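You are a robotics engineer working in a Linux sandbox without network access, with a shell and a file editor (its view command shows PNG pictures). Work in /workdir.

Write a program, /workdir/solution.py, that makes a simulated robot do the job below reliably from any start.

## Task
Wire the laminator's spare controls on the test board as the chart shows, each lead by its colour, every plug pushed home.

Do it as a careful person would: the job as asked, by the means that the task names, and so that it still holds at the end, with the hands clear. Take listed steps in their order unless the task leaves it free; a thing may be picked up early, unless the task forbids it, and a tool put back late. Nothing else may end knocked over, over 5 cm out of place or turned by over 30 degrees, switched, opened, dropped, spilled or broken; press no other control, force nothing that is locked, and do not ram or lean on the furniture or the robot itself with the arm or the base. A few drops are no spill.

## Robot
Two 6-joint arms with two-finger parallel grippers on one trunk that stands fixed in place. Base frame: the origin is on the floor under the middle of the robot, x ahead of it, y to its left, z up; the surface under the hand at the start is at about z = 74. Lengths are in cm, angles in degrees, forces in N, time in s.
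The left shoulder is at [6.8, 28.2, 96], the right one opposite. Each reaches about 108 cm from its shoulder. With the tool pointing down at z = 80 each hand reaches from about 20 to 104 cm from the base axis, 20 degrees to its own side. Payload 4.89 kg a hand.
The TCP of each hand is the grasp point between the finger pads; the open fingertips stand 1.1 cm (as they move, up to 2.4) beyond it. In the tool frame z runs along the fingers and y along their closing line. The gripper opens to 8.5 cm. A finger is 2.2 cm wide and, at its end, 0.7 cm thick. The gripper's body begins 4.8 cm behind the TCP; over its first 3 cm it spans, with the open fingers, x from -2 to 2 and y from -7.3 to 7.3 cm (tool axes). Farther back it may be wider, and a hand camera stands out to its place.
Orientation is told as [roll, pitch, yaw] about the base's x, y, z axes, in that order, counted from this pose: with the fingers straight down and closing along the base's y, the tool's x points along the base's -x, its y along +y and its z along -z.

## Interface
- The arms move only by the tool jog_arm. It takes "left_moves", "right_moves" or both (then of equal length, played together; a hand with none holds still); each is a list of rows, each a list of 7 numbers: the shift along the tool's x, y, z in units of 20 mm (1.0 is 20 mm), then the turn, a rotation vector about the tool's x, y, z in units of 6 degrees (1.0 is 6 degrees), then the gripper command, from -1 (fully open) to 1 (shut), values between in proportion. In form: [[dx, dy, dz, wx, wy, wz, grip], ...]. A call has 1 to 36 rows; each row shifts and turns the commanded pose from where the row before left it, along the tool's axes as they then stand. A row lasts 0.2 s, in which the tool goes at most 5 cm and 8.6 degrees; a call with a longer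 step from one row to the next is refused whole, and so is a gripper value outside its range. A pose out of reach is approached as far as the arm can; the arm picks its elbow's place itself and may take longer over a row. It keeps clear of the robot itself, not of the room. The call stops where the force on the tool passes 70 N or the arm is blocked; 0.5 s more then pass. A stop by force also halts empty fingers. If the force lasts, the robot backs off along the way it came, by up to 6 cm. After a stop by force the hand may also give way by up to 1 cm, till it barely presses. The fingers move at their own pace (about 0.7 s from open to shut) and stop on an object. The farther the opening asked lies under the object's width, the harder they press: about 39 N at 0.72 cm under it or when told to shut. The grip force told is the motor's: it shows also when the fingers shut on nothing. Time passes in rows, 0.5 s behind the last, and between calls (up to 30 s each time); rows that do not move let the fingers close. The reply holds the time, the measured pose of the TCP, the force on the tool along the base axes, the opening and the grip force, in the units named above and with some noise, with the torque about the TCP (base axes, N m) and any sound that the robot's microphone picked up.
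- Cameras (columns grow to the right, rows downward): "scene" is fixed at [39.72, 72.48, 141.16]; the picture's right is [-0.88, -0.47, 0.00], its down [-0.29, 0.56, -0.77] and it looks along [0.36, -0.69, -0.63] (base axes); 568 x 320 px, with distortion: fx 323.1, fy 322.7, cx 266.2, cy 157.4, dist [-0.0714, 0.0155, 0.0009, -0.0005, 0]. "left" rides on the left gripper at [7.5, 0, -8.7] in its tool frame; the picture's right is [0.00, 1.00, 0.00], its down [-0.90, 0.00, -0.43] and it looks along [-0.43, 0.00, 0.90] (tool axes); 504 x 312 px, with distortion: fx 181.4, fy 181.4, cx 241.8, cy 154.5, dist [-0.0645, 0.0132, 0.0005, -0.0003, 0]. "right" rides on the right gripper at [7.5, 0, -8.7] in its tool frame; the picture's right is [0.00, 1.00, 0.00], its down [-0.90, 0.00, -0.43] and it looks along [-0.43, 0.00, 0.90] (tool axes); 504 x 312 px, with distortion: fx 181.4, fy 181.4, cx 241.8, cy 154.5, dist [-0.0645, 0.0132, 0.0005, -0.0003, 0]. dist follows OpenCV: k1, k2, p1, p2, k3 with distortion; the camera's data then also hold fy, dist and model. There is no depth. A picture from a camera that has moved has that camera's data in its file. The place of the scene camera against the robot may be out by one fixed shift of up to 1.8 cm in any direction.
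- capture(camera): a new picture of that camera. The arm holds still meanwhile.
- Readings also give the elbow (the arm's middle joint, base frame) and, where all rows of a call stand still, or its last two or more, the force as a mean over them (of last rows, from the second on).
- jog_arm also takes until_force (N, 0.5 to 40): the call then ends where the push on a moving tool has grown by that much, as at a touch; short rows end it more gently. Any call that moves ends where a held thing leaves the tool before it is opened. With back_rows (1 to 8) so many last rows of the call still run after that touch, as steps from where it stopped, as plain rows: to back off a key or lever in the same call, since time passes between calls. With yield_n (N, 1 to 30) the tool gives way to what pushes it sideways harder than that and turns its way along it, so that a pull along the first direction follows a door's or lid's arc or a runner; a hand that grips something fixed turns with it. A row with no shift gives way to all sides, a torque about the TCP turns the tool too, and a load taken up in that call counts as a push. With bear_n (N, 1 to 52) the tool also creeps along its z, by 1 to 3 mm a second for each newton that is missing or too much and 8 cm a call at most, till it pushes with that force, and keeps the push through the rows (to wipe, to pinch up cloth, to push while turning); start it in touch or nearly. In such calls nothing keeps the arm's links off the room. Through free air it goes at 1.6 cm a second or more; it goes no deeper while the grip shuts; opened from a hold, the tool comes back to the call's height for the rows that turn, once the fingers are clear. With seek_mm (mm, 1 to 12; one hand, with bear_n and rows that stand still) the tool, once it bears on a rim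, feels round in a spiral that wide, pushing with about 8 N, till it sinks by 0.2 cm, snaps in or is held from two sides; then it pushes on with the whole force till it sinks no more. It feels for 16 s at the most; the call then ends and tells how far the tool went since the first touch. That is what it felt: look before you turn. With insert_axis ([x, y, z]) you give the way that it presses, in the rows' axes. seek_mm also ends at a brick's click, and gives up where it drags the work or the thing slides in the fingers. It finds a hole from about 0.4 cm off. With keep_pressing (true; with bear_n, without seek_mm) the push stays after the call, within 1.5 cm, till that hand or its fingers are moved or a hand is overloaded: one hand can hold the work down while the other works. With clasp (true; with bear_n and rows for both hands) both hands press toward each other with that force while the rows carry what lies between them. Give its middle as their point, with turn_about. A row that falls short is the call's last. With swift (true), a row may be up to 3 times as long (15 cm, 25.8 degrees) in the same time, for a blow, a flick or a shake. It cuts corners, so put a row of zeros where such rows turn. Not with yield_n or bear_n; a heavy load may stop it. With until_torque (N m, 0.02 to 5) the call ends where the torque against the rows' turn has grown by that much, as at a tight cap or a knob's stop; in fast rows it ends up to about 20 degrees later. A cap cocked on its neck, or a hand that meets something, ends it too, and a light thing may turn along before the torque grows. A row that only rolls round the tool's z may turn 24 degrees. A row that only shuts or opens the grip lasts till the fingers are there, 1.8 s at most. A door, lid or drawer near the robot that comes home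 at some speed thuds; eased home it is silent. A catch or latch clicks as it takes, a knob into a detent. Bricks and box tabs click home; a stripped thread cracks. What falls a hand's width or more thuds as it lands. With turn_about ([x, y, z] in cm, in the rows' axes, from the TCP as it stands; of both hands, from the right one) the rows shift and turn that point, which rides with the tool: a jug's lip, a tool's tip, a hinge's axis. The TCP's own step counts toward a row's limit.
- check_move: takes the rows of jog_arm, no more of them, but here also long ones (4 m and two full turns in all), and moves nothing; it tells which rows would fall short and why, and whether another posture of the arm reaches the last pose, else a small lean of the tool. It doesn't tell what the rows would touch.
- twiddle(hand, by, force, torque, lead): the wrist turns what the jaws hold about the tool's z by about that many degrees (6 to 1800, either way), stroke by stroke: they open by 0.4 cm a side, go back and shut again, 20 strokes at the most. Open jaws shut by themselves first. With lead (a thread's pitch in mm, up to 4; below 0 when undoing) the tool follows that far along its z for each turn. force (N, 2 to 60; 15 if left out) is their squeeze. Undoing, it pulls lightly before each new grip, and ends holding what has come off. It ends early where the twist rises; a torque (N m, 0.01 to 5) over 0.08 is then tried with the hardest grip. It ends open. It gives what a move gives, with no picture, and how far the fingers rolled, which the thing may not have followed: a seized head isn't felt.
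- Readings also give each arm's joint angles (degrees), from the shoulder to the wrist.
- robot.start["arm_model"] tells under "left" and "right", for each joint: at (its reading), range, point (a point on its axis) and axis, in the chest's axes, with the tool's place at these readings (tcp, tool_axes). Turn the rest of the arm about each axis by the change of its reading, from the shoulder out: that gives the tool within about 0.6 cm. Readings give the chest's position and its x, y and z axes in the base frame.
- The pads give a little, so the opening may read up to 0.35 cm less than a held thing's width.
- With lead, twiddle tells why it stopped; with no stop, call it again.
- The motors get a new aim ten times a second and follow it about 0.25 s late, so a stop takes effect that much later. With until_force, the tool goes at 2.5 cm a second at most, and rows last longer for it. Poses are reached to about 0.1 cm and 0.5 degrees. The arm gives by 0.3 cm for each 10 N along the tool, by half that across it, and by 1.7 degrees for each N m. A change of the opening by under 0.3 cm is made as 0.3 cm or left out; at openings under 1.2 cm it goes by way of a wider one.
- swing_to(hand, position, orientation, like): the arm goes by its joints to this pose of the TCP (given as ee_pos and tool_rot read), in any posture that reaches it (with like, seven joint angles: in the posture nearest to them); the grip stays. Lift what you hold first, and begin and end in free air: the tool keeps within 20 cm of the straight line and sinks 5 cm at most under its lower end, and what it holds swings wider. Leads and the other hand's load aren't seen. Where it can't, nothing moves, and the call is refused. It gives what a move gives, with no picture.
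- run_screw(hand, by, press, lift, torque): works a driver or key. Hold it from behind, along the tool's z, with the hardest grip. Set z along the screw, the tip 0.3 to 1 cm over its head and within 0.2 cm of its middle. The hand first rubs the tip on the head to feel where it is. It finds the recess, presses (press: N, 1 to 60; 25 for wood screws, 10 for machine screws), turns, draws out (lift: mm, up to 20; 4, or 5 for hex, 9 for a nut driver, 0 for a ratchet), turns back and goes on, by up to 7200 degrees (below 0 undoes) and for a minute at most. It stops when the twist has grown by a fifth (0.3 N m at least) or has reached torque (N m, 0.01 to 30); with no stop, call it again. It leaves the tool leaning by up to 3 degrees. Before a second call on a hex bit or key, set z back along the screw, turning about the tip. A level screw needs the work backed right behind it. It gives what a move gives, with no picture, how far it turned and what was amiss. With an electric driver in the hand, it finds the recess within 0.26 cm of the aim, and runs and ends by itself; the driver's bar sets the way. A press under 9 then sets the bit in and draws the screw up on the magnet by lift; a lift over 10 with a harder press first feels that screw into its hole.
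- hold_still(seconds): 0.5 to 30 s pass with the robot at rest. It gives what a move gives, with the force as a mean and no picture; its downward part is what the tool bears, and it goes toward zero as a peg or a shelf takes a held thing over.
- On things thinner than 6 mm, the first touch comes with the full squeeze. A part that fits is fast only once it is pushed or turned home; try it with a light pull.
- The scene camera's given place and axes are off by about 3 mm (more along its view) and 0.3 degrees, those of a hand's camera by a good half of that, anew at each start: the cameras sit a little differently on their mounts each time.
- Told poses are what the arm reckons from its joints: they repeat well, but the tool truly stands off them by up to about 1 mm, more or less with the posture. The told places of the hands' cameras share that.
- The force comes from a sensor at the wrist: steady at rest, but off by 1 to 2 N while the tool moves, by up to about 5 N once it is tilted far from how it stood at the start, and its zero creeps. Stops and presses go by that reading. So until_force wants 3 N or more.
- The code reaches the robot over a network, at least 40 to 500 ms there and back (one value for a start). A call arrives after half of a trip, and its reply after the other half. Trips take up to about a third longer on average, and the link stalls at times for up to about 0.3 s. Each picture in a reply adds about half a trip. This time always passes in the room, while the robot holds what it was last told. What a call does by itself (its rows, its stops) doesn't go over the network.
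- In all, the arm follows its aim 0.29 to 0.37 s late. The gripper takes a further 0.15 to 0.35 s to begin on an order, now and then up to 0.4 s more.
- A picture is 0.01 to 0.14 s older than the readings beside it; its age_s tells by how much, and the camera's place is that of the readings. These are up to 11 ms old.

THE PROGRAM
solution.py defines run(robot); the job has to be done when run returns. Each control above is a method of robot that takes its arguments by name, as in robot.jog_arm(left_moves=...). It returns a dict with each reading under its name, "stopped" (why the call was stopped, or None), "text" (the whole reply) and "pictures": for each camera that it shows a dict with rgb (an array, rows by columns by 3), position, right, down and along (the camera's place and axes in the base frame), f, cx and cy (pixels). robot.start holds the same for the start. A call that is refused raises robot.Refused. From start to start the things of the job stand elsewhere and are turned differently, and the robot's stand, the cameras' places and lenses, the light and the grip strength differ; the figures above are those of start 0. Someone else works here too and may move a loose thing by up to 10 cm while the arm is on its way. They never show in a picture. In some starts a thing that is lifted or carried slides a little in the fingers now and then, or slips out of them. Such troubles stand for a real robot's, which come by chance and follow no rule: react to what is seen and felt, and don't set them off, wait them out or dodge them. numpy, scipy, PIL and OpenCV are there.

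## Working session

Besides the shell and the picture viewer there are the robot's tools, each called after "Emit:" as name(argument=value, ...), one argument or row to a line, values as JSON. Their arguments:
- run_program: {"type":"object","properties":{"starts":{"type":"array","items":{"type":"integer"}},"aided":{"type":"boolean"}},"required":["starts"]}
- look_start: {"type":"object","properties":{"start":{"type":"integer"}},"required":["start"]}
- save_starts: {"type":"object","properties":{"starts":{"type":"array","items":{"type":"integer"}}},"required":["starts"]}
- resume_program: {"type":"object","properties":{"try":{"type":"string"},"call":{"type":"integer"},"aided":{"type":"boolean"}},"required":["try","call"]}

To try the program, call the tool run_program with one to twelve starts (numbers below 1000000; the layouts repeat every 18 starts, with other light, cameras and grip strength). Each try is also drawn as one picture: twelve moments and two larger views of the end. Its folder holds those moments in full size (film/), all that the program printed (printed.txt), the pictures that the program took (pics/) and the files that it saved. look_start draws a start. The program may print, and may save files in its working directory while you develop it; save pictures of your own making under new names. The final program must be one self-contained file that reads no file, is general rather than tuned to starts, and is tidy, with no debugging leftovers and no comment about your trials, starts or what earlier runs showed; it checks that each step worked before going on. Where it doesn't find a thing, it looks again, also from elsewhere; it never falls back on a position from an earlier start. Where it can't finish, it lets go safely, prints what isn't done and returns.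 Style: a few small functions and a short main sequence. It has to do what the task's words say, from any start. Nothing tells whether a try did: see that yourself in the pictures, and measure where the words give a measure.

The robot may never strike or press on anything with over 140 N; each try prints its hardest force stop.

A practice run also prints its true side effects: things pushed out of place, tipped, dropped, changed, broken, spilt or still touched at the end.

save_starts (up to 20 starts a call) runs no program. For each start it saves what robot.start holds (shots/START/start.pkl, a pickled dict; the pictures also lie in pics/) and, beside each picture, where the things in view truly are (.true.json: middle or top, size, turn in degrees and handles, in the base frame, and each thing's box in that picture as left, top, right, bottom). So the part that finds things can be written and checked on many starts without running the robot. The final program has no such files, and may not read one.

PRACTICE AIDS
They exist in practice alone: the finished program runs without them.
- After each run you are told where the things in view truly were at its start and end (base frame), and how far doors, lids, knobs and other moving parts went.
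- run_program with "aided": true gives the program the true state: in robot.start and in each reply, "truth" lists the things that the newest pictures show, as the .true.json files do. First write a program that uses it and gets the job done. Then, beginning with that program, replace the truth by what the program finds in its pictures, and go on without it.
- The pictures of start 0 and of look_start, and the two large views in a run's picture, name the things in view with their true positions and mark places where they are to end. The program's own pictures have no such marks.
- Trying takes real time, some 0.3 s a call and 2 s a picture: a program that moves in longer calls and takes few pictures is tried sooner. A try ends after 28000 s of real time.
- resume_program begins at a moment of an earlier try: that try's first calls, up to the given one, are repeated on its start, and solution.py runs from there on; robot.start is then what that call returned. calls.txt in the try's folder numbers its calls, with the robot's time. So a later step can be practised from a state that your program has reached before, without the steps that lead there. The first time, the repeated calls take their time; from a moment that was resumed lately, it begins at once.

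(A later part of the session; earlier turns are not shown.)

View /workdir/runs/002_start0/film.png

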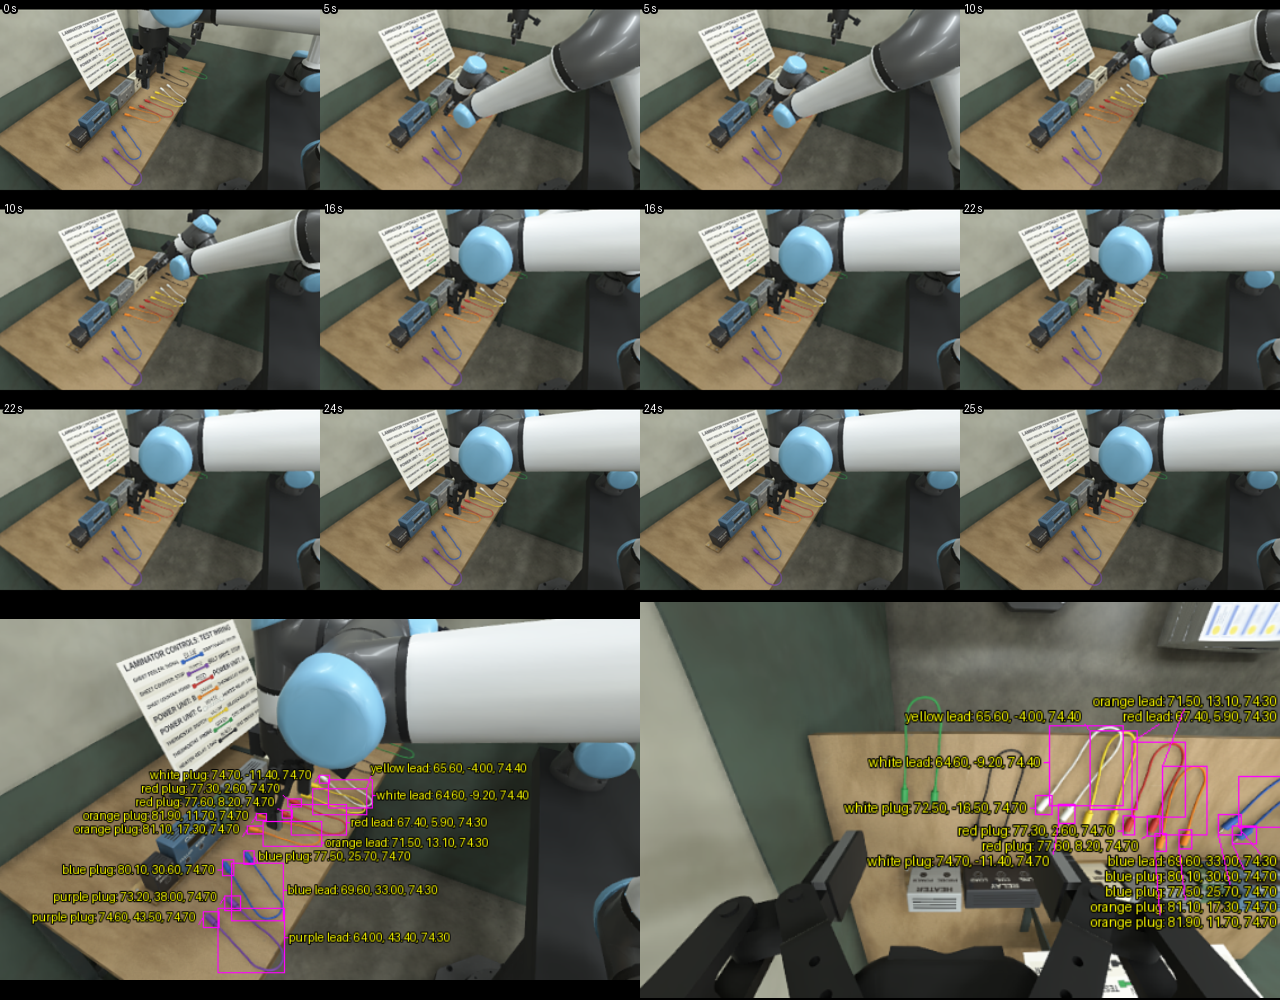

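```bash
cd /workdir; python3 -c "
import cv2,numpy as np,pickle
log=pickle.load(open('runs/002_start0/log.pkl','rb'))
ims=[cv2.resize(r['pictures'][s]['rgb'][::-1,::-1,::-1],None,fx=2,fy=2,interpolation=cv2.INTER_CUBIC) for t,s,r in log[:-1]]
cv2.imwrite('tmp/a.png',np.vstack([np.hstack(ims[0:2]),np.hstack(ims[2:4])]))
cv2.imwrite('tmp/b.png',np.vstack([np.hstack(ims[4:6]),np.hstack(ims[6:8])]))
print(log[0][2]['text'], log[0][2]['taken'])
"
```

```text
taken 
```

View /workdir/tmp/a.png

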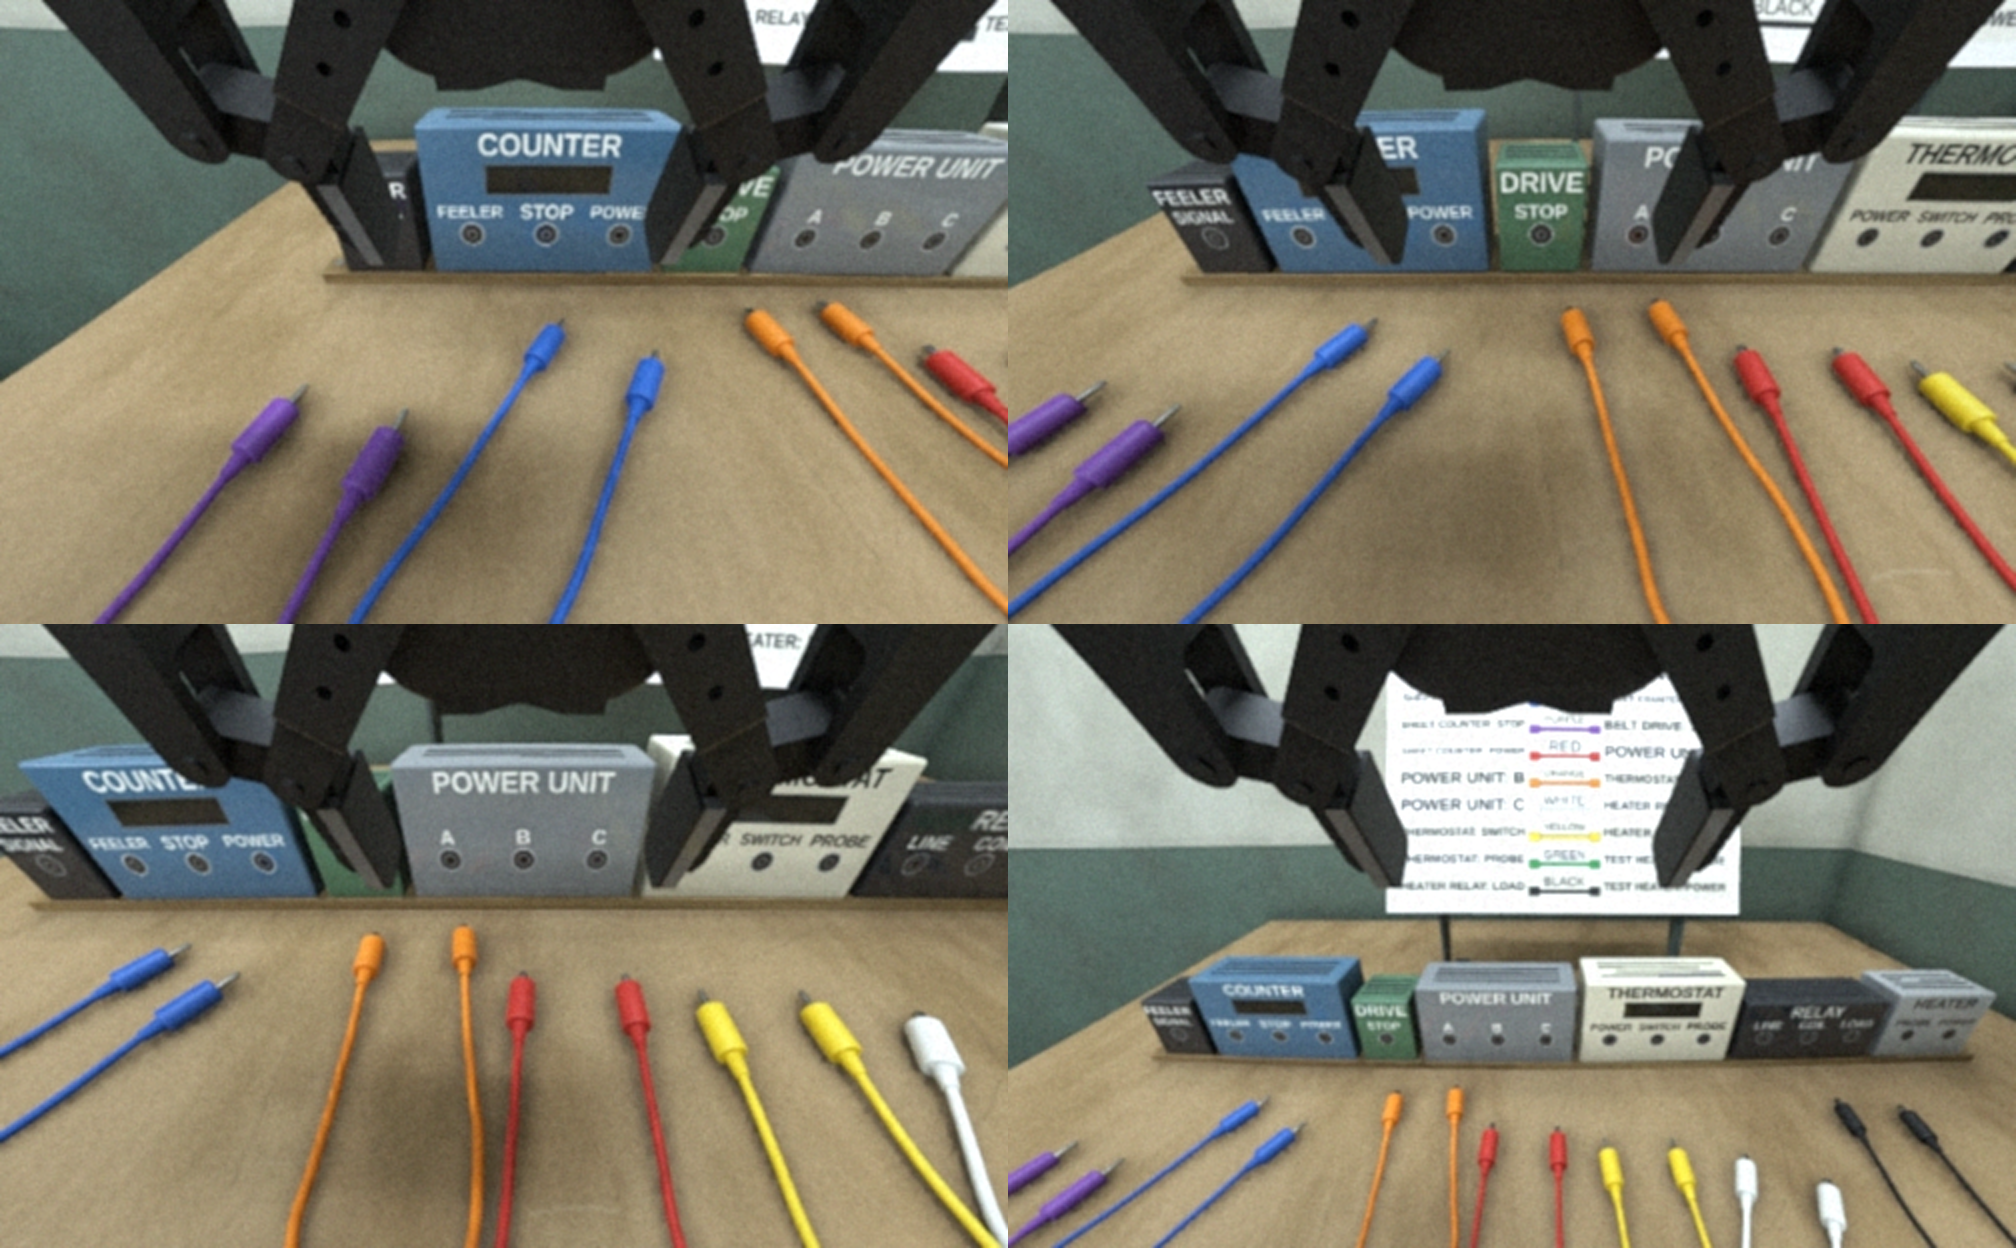

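View /workdir/tmp/b.png

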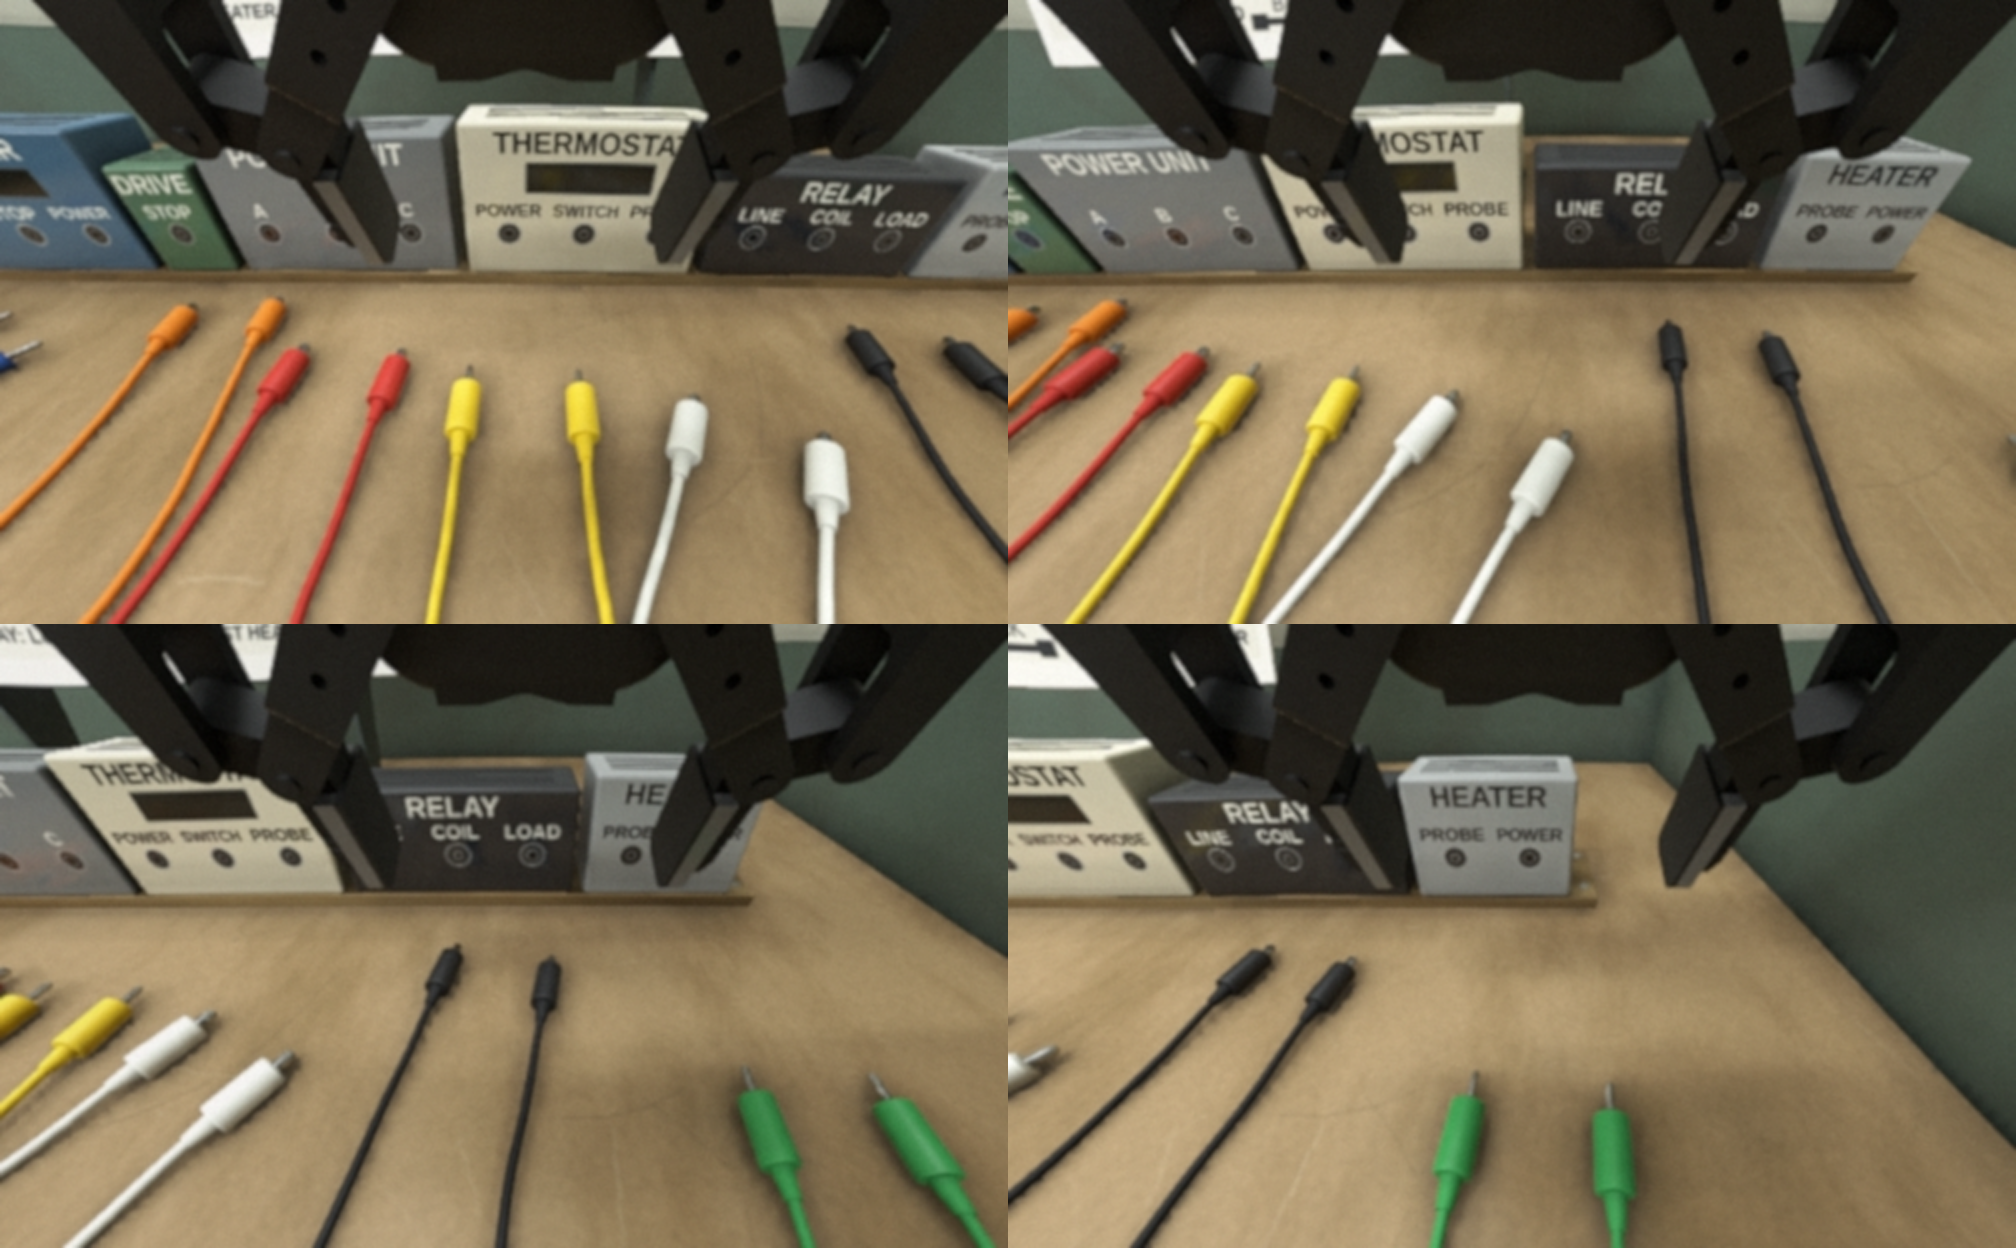

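```bash
cd /workdir; cat > cam.py <<'EOF'
import numpy as np, cv2
def project(pic, P):
    d = np.asarray(P, float) - pic['position']
    z = d @ pic['along']
    z = np.where(z > 0.1, z, np.nan)
    x, y = d @ pic['right'] / z, d @ pic['down'] / z
    k1, k2, p1, p2, k3 = pic['dist']
    r2 = x*x + y*y
    g = 1 + r2*(k1 + r2*(k2 + r2*k3))
    u = x*g + 2*p1*x*y + p2*(r2 + 2*x*x)
    v = y*g + p1*(r2 + 2*y*y) + 2*p2*x*y
    return np.stack([pic['cx'] + pic['f']*u, pic['cy'] + pic['fy']*v], -1)
def ray(pic, uv):
    K = np.array([[pic['f'],0,pic['cx']],[0,pic['fy'],pic['cy']],[0,0,1.]])
    xy = cv2.undistortPointsIter(np.asarray(uv,float).reshape(-1,1,2), K, np.asarray(pic['dist'],float), None, None, (3,30,1e-8)).reshape(-1,2)
    d = xy[:,:1]*pic['right'] + xy[:,1:]*pic['down'] + pic['along']
    return d/np.linalg.norm(d,axis=1,keepdims=True)
def sample(pic, P):
    uv = np.nan_to_num(project(pic, P), nan=-99).astype(np.float32)
    return cv2.remap(pic['rgb'], uv[...,0], uv[...,1], cv2.INTER_CUBIC)
def plane(o, a, b, na, nb):
    return np.asarray(o,float) + np.arange(na)[None,:,None]*np.asarray(a,float) + np.arange(nb)[:,None,None]*np.asarray(b,float)
def tri(obs):
    A=np.zeros((3,3)); b=np.zeros(3)
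    for pic,uv in obs:
        d=ray(pic,uv)[0]; M=np.eye(3)-np.outer(d,d); A+=M; b+=M@pic['position']
    return np.linalg.solve(A,b)
EOF
python3 -c "
from cam import *
import pickle
log=pickle.load(open('runs/002_start0/log.pkl','rb'))
P=[r['pictures'][s] for t,s,r in log]
def px(x,y): # from montage coords
    return (503-((x%1008)-0.5)/2, 311-((y%624)-0.5)/2)
print('ctr feeler',tri([(P[0],px(472,234)),(P[1],px(1304,237)),(P[2],px(133,862))]))
print('A',tri([(P[0],px(805,239)),(P[1],px(1639,234)),(P[2],px(450,859))]))
print('C',tri([(P[1],px(1780,236)),(P[2],px(597,859))]))
print('th power',tri([(P[4],px(509,233)),(P[6],px(157,858))]))
print('heater probe',tri([(P[5],px(1816,234)),(P[6],px(632,855)),(P[7],px(1456,857))]))
"

```

```text
ctr feeler [86.8750758  35.34412681 77.8758018 ]
A [86.92024905 13.02415093 77.80878441]
C [86.87083034  3.42871104 77.82954153]
th power [86.90582692 -3.10166138 77.98947802]
heater probe [ 86.98326014 -35.129337    77.86539084]
```

```bash
cd /workdir; python3 -c "
from cam import *
import pickle
rows=[]
for i in range(18):
    d=pickle.load(open(f'shots/{i}/start.pkl','rb'))['pictures']
    G=plane([86.9,48,86],[0,-0.1,0],[0,0,-0.1],950,130)
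    rows.append(np.hstack([sample(d['left'],G),sample(d['right'],G)])[20:,:,::-1])
im=np.vstack(rows)
for y in (35.3,13.0,3.4,-3.1,-35.1):
    for o in (0,950):
        u=int((48-y)*10)+o; im[::3,u]=(0,0,255)
cv2.imwrite('tmp/a.png',im)
"

```

```text
(no output)
```

View /workdir/tmp/a.png

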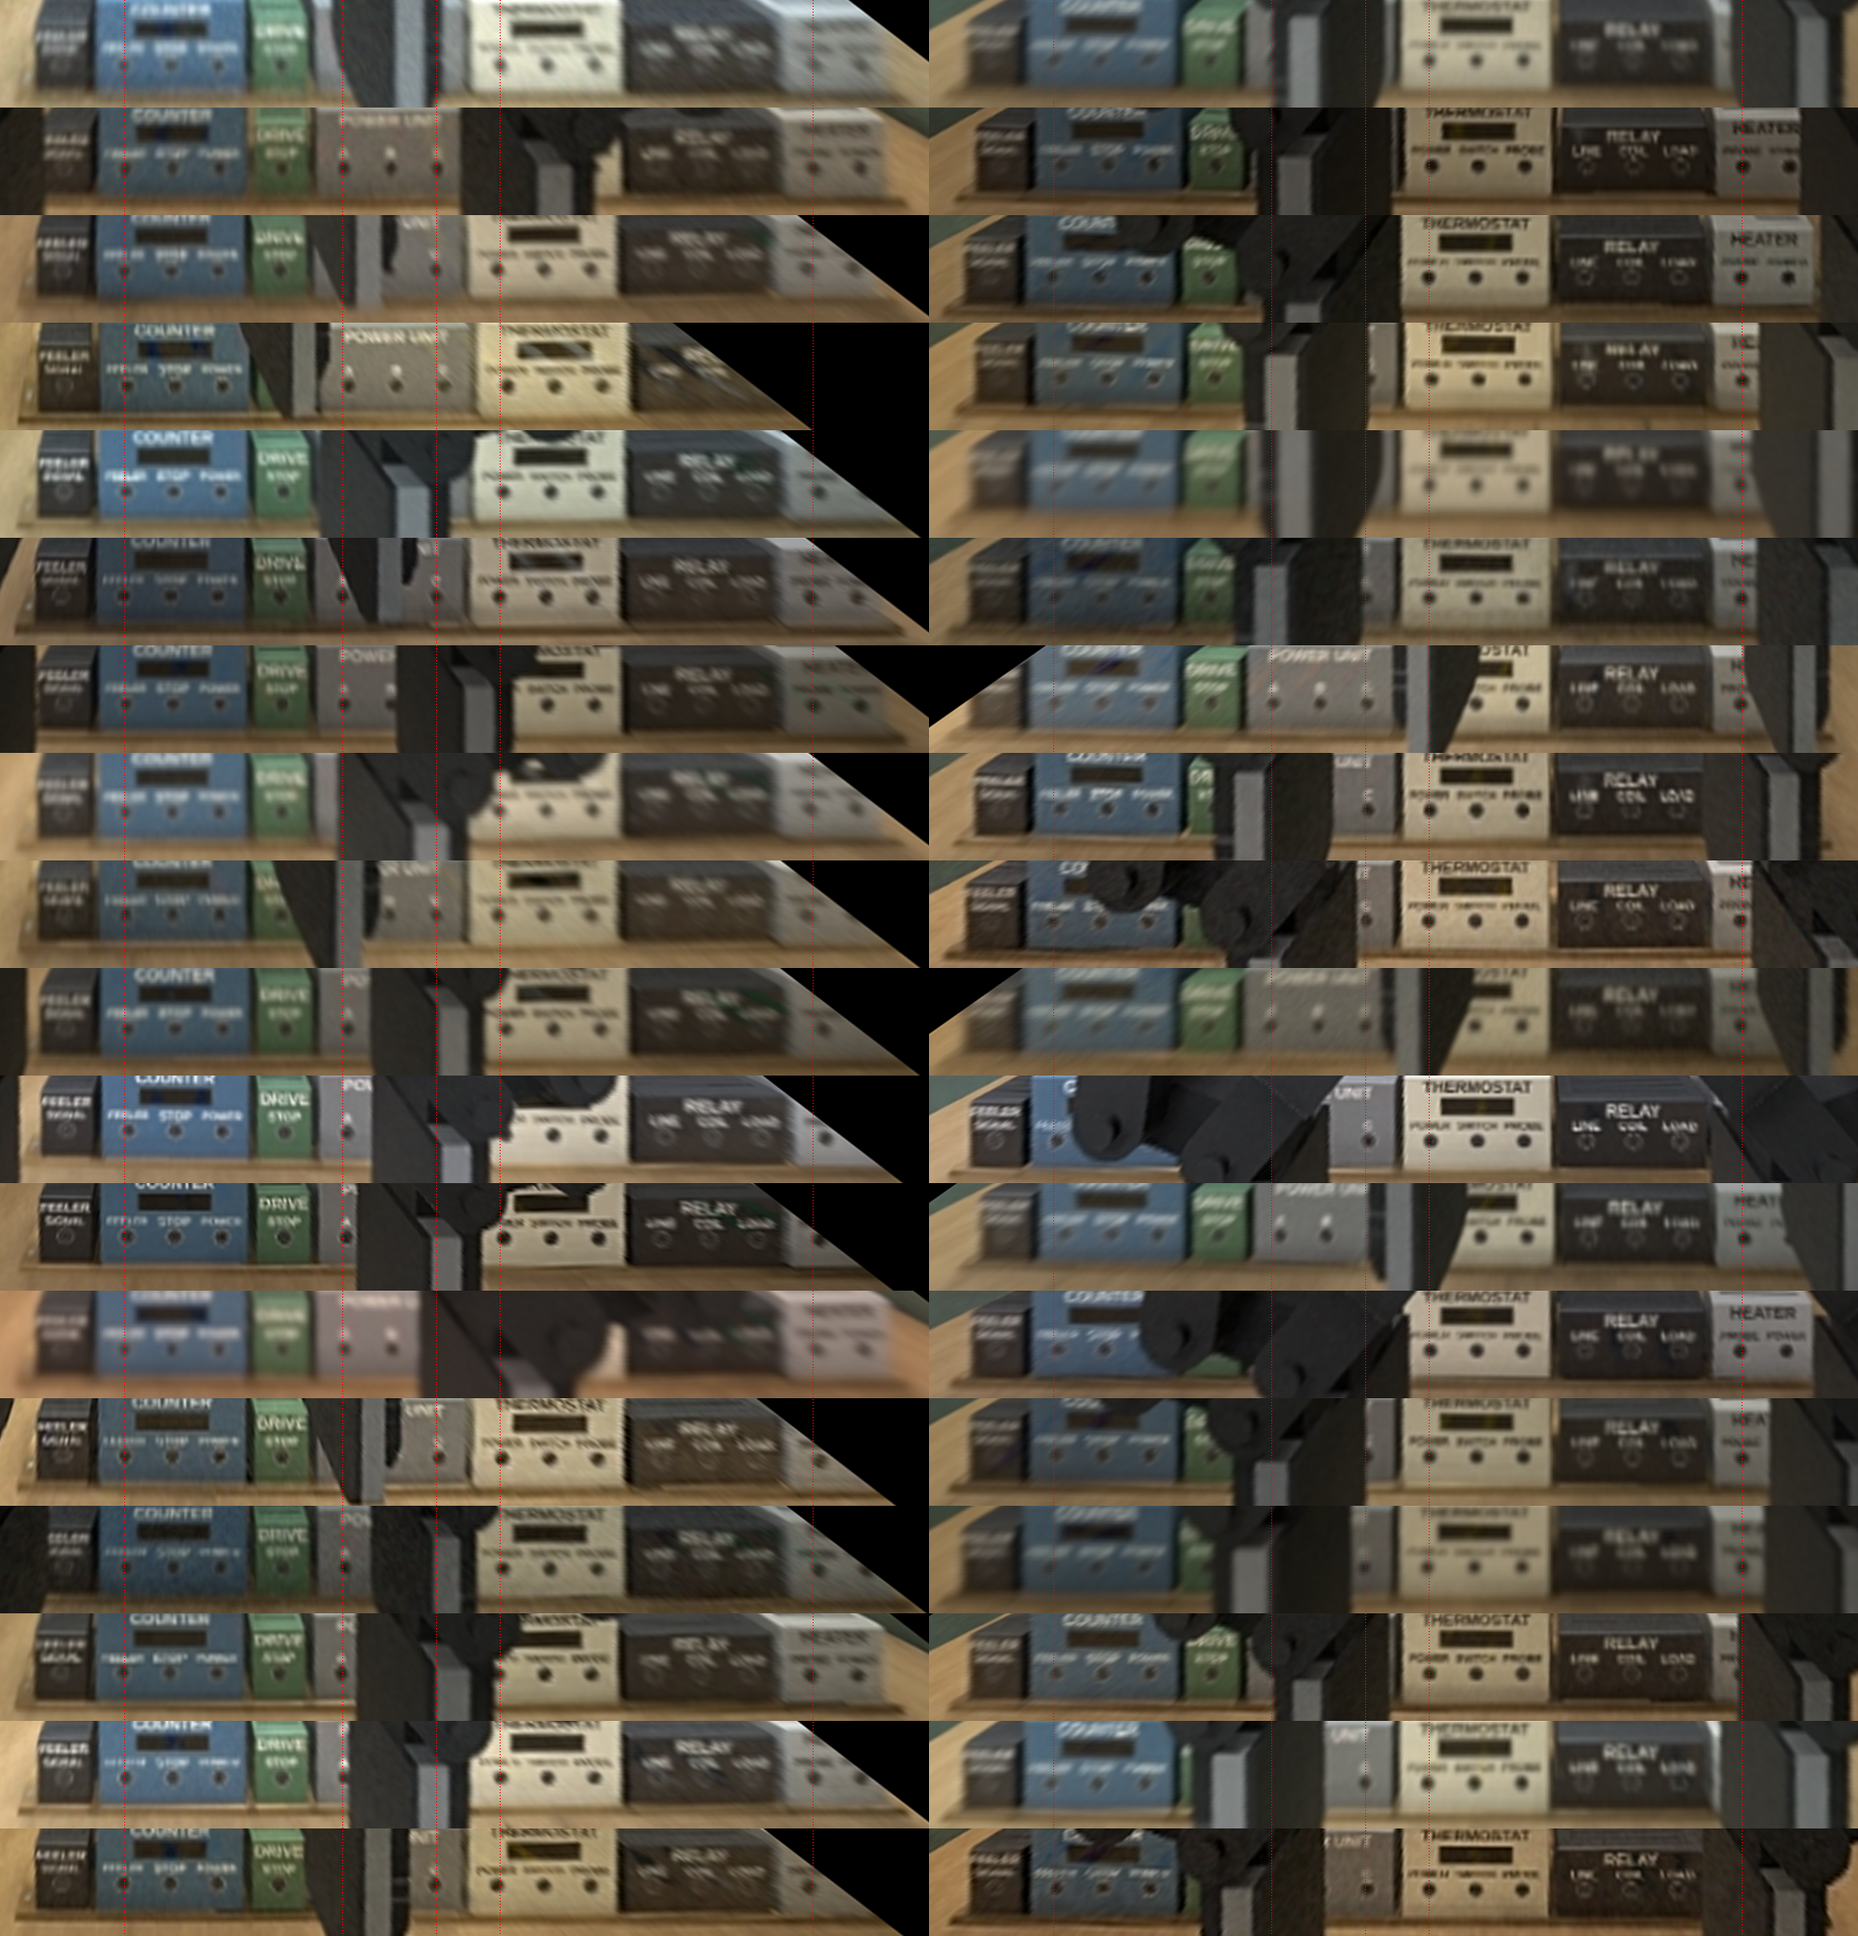

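```bash
cd /workdir; python3 -c "
from cam import *
import pickle
log=pickle.load(open('runs/002_start0/log.pkl','rb'))
P=[r['pictures'][s] for t,s,r in log]
def px(x,y): return (503-((x%1008)-0.5)/2, 311-((y%624)-0.5)/2)
S=pickle.load(open('shots/0/start.pkl','rb'))['pictures']['scene']
BL=tri([(P[3],px(1386,912)),(S,(481/3,432/3))]); BR=tri([(P[3],px(1740,914)),(S,(719/3,248/3))])
print(BL,BR)
# top-left: same y as BL
d=ray(S,(310/3,120/3))[0]; TL=S['position']+d*(BL[1]-S['position'][1])/d[1]; print(TL)
ims=[]
for i in range(18):
    d=pickle.load(open(f'shots/{i}/start.pkl','rb'))['pictures']['scene']
    a=(BR-BL)/420; b=(BL-TL)/330
    ims.append(sample(d,plane(TL-20*a-10*b,a,b,460,350))[...,::-1])
ims+= [ims[0]*0]*2
cv2.imwrite('tmp/a.png',np.vstack([np.hstack(ims[4*j:4*j+4]) for j in range(5)]))
"

```

```text
[99.6543614  22.46403959 86.72686529] [100.63932522 -21.67130567  86.13059153]
[110.82427004  22.46403959 114.925471  ]
```

View /workdir/tmp/a.png

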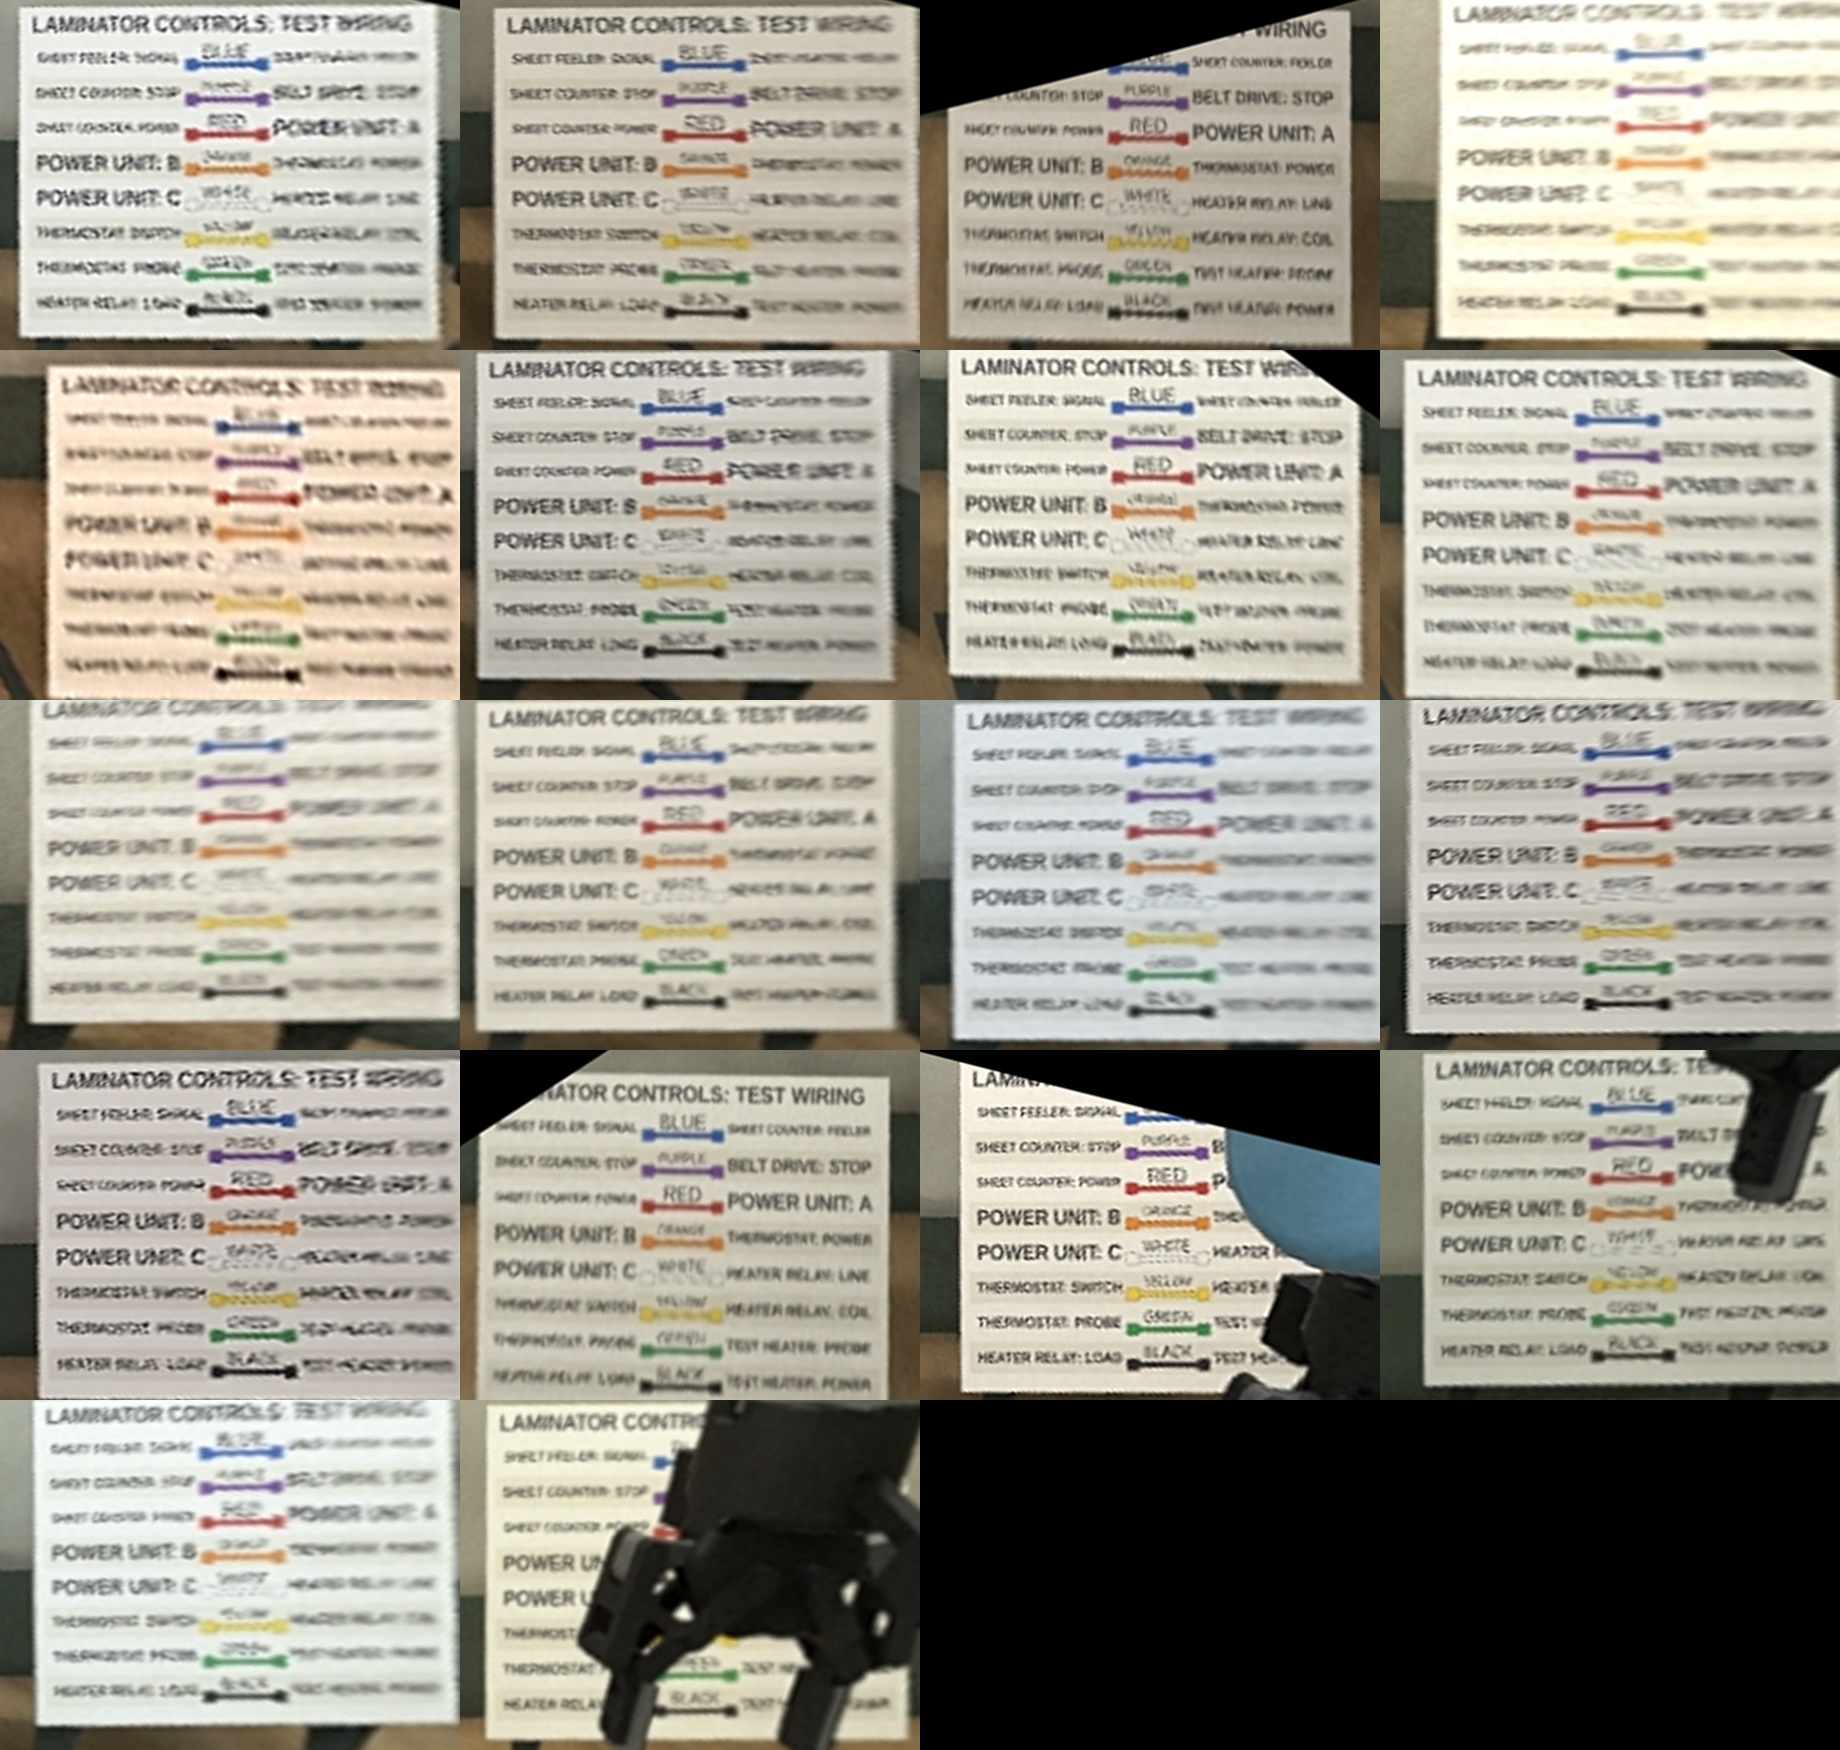

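```bash
cd /workdir; python3 -c "
from cam import *
import pickle
log=pickle.load(open('runs/002_start0/log.pkl','rb'))
P=[r['pictures'][s] for t,s,r in log]
ims=[]
for k,c,a in [(0,(73.2,38.0),-14),(0,(74.6,43.5),-14),(1,(73.2,38.0),-14),(5,(72.5,-16.5),-30),(6,(72.5,-16.5),-30),(2,(77.6,8.2),-3)]:
    a=np.radians(a); u=np.array([np.cos(a),np.sin(a),0]); v=np.array([np.sin(a),-np.cos(a),0])
    im=sample(P[k],plane(np.array([*c,74.7])-6*u-2*v,u/100,v/100,1000,400))[...,::-1].copy()
    for j in range(0,1000,100): im[::4,j]=(0,0,255) if j==600 else (0,0,0)
    for j in (130,200,270): im[j,::6]=0
    ims.append(im)
cv2.imwrite('tmp/a.png',np.vstack([np.hstack(ims[2*j:2*j+2]) for j in range(3)]))
ims=[]
for k,y in [(0,30.5),(2,8.2),(4,-7.9),(6,-23.9),(7,-39.9),(1,41.7),(1,19.4),(4,-3.1)]:
    im=sample(P[k],plane([86.9,y+2,79.9],[0,-.01,0],[0,0,-.01],400,400))[...,::-1].copy()
    for j in range(0,400,50): im[::6,j]=(0,0,255); im[j,::6]=(0,0,255)
    ims.append(im)
cv2.imwrite('tmp/b.png',np.vstack([np.hstack(ims[4*j:4*j+4]) for j in range(2)]))
"

```

```text
(no output)
```

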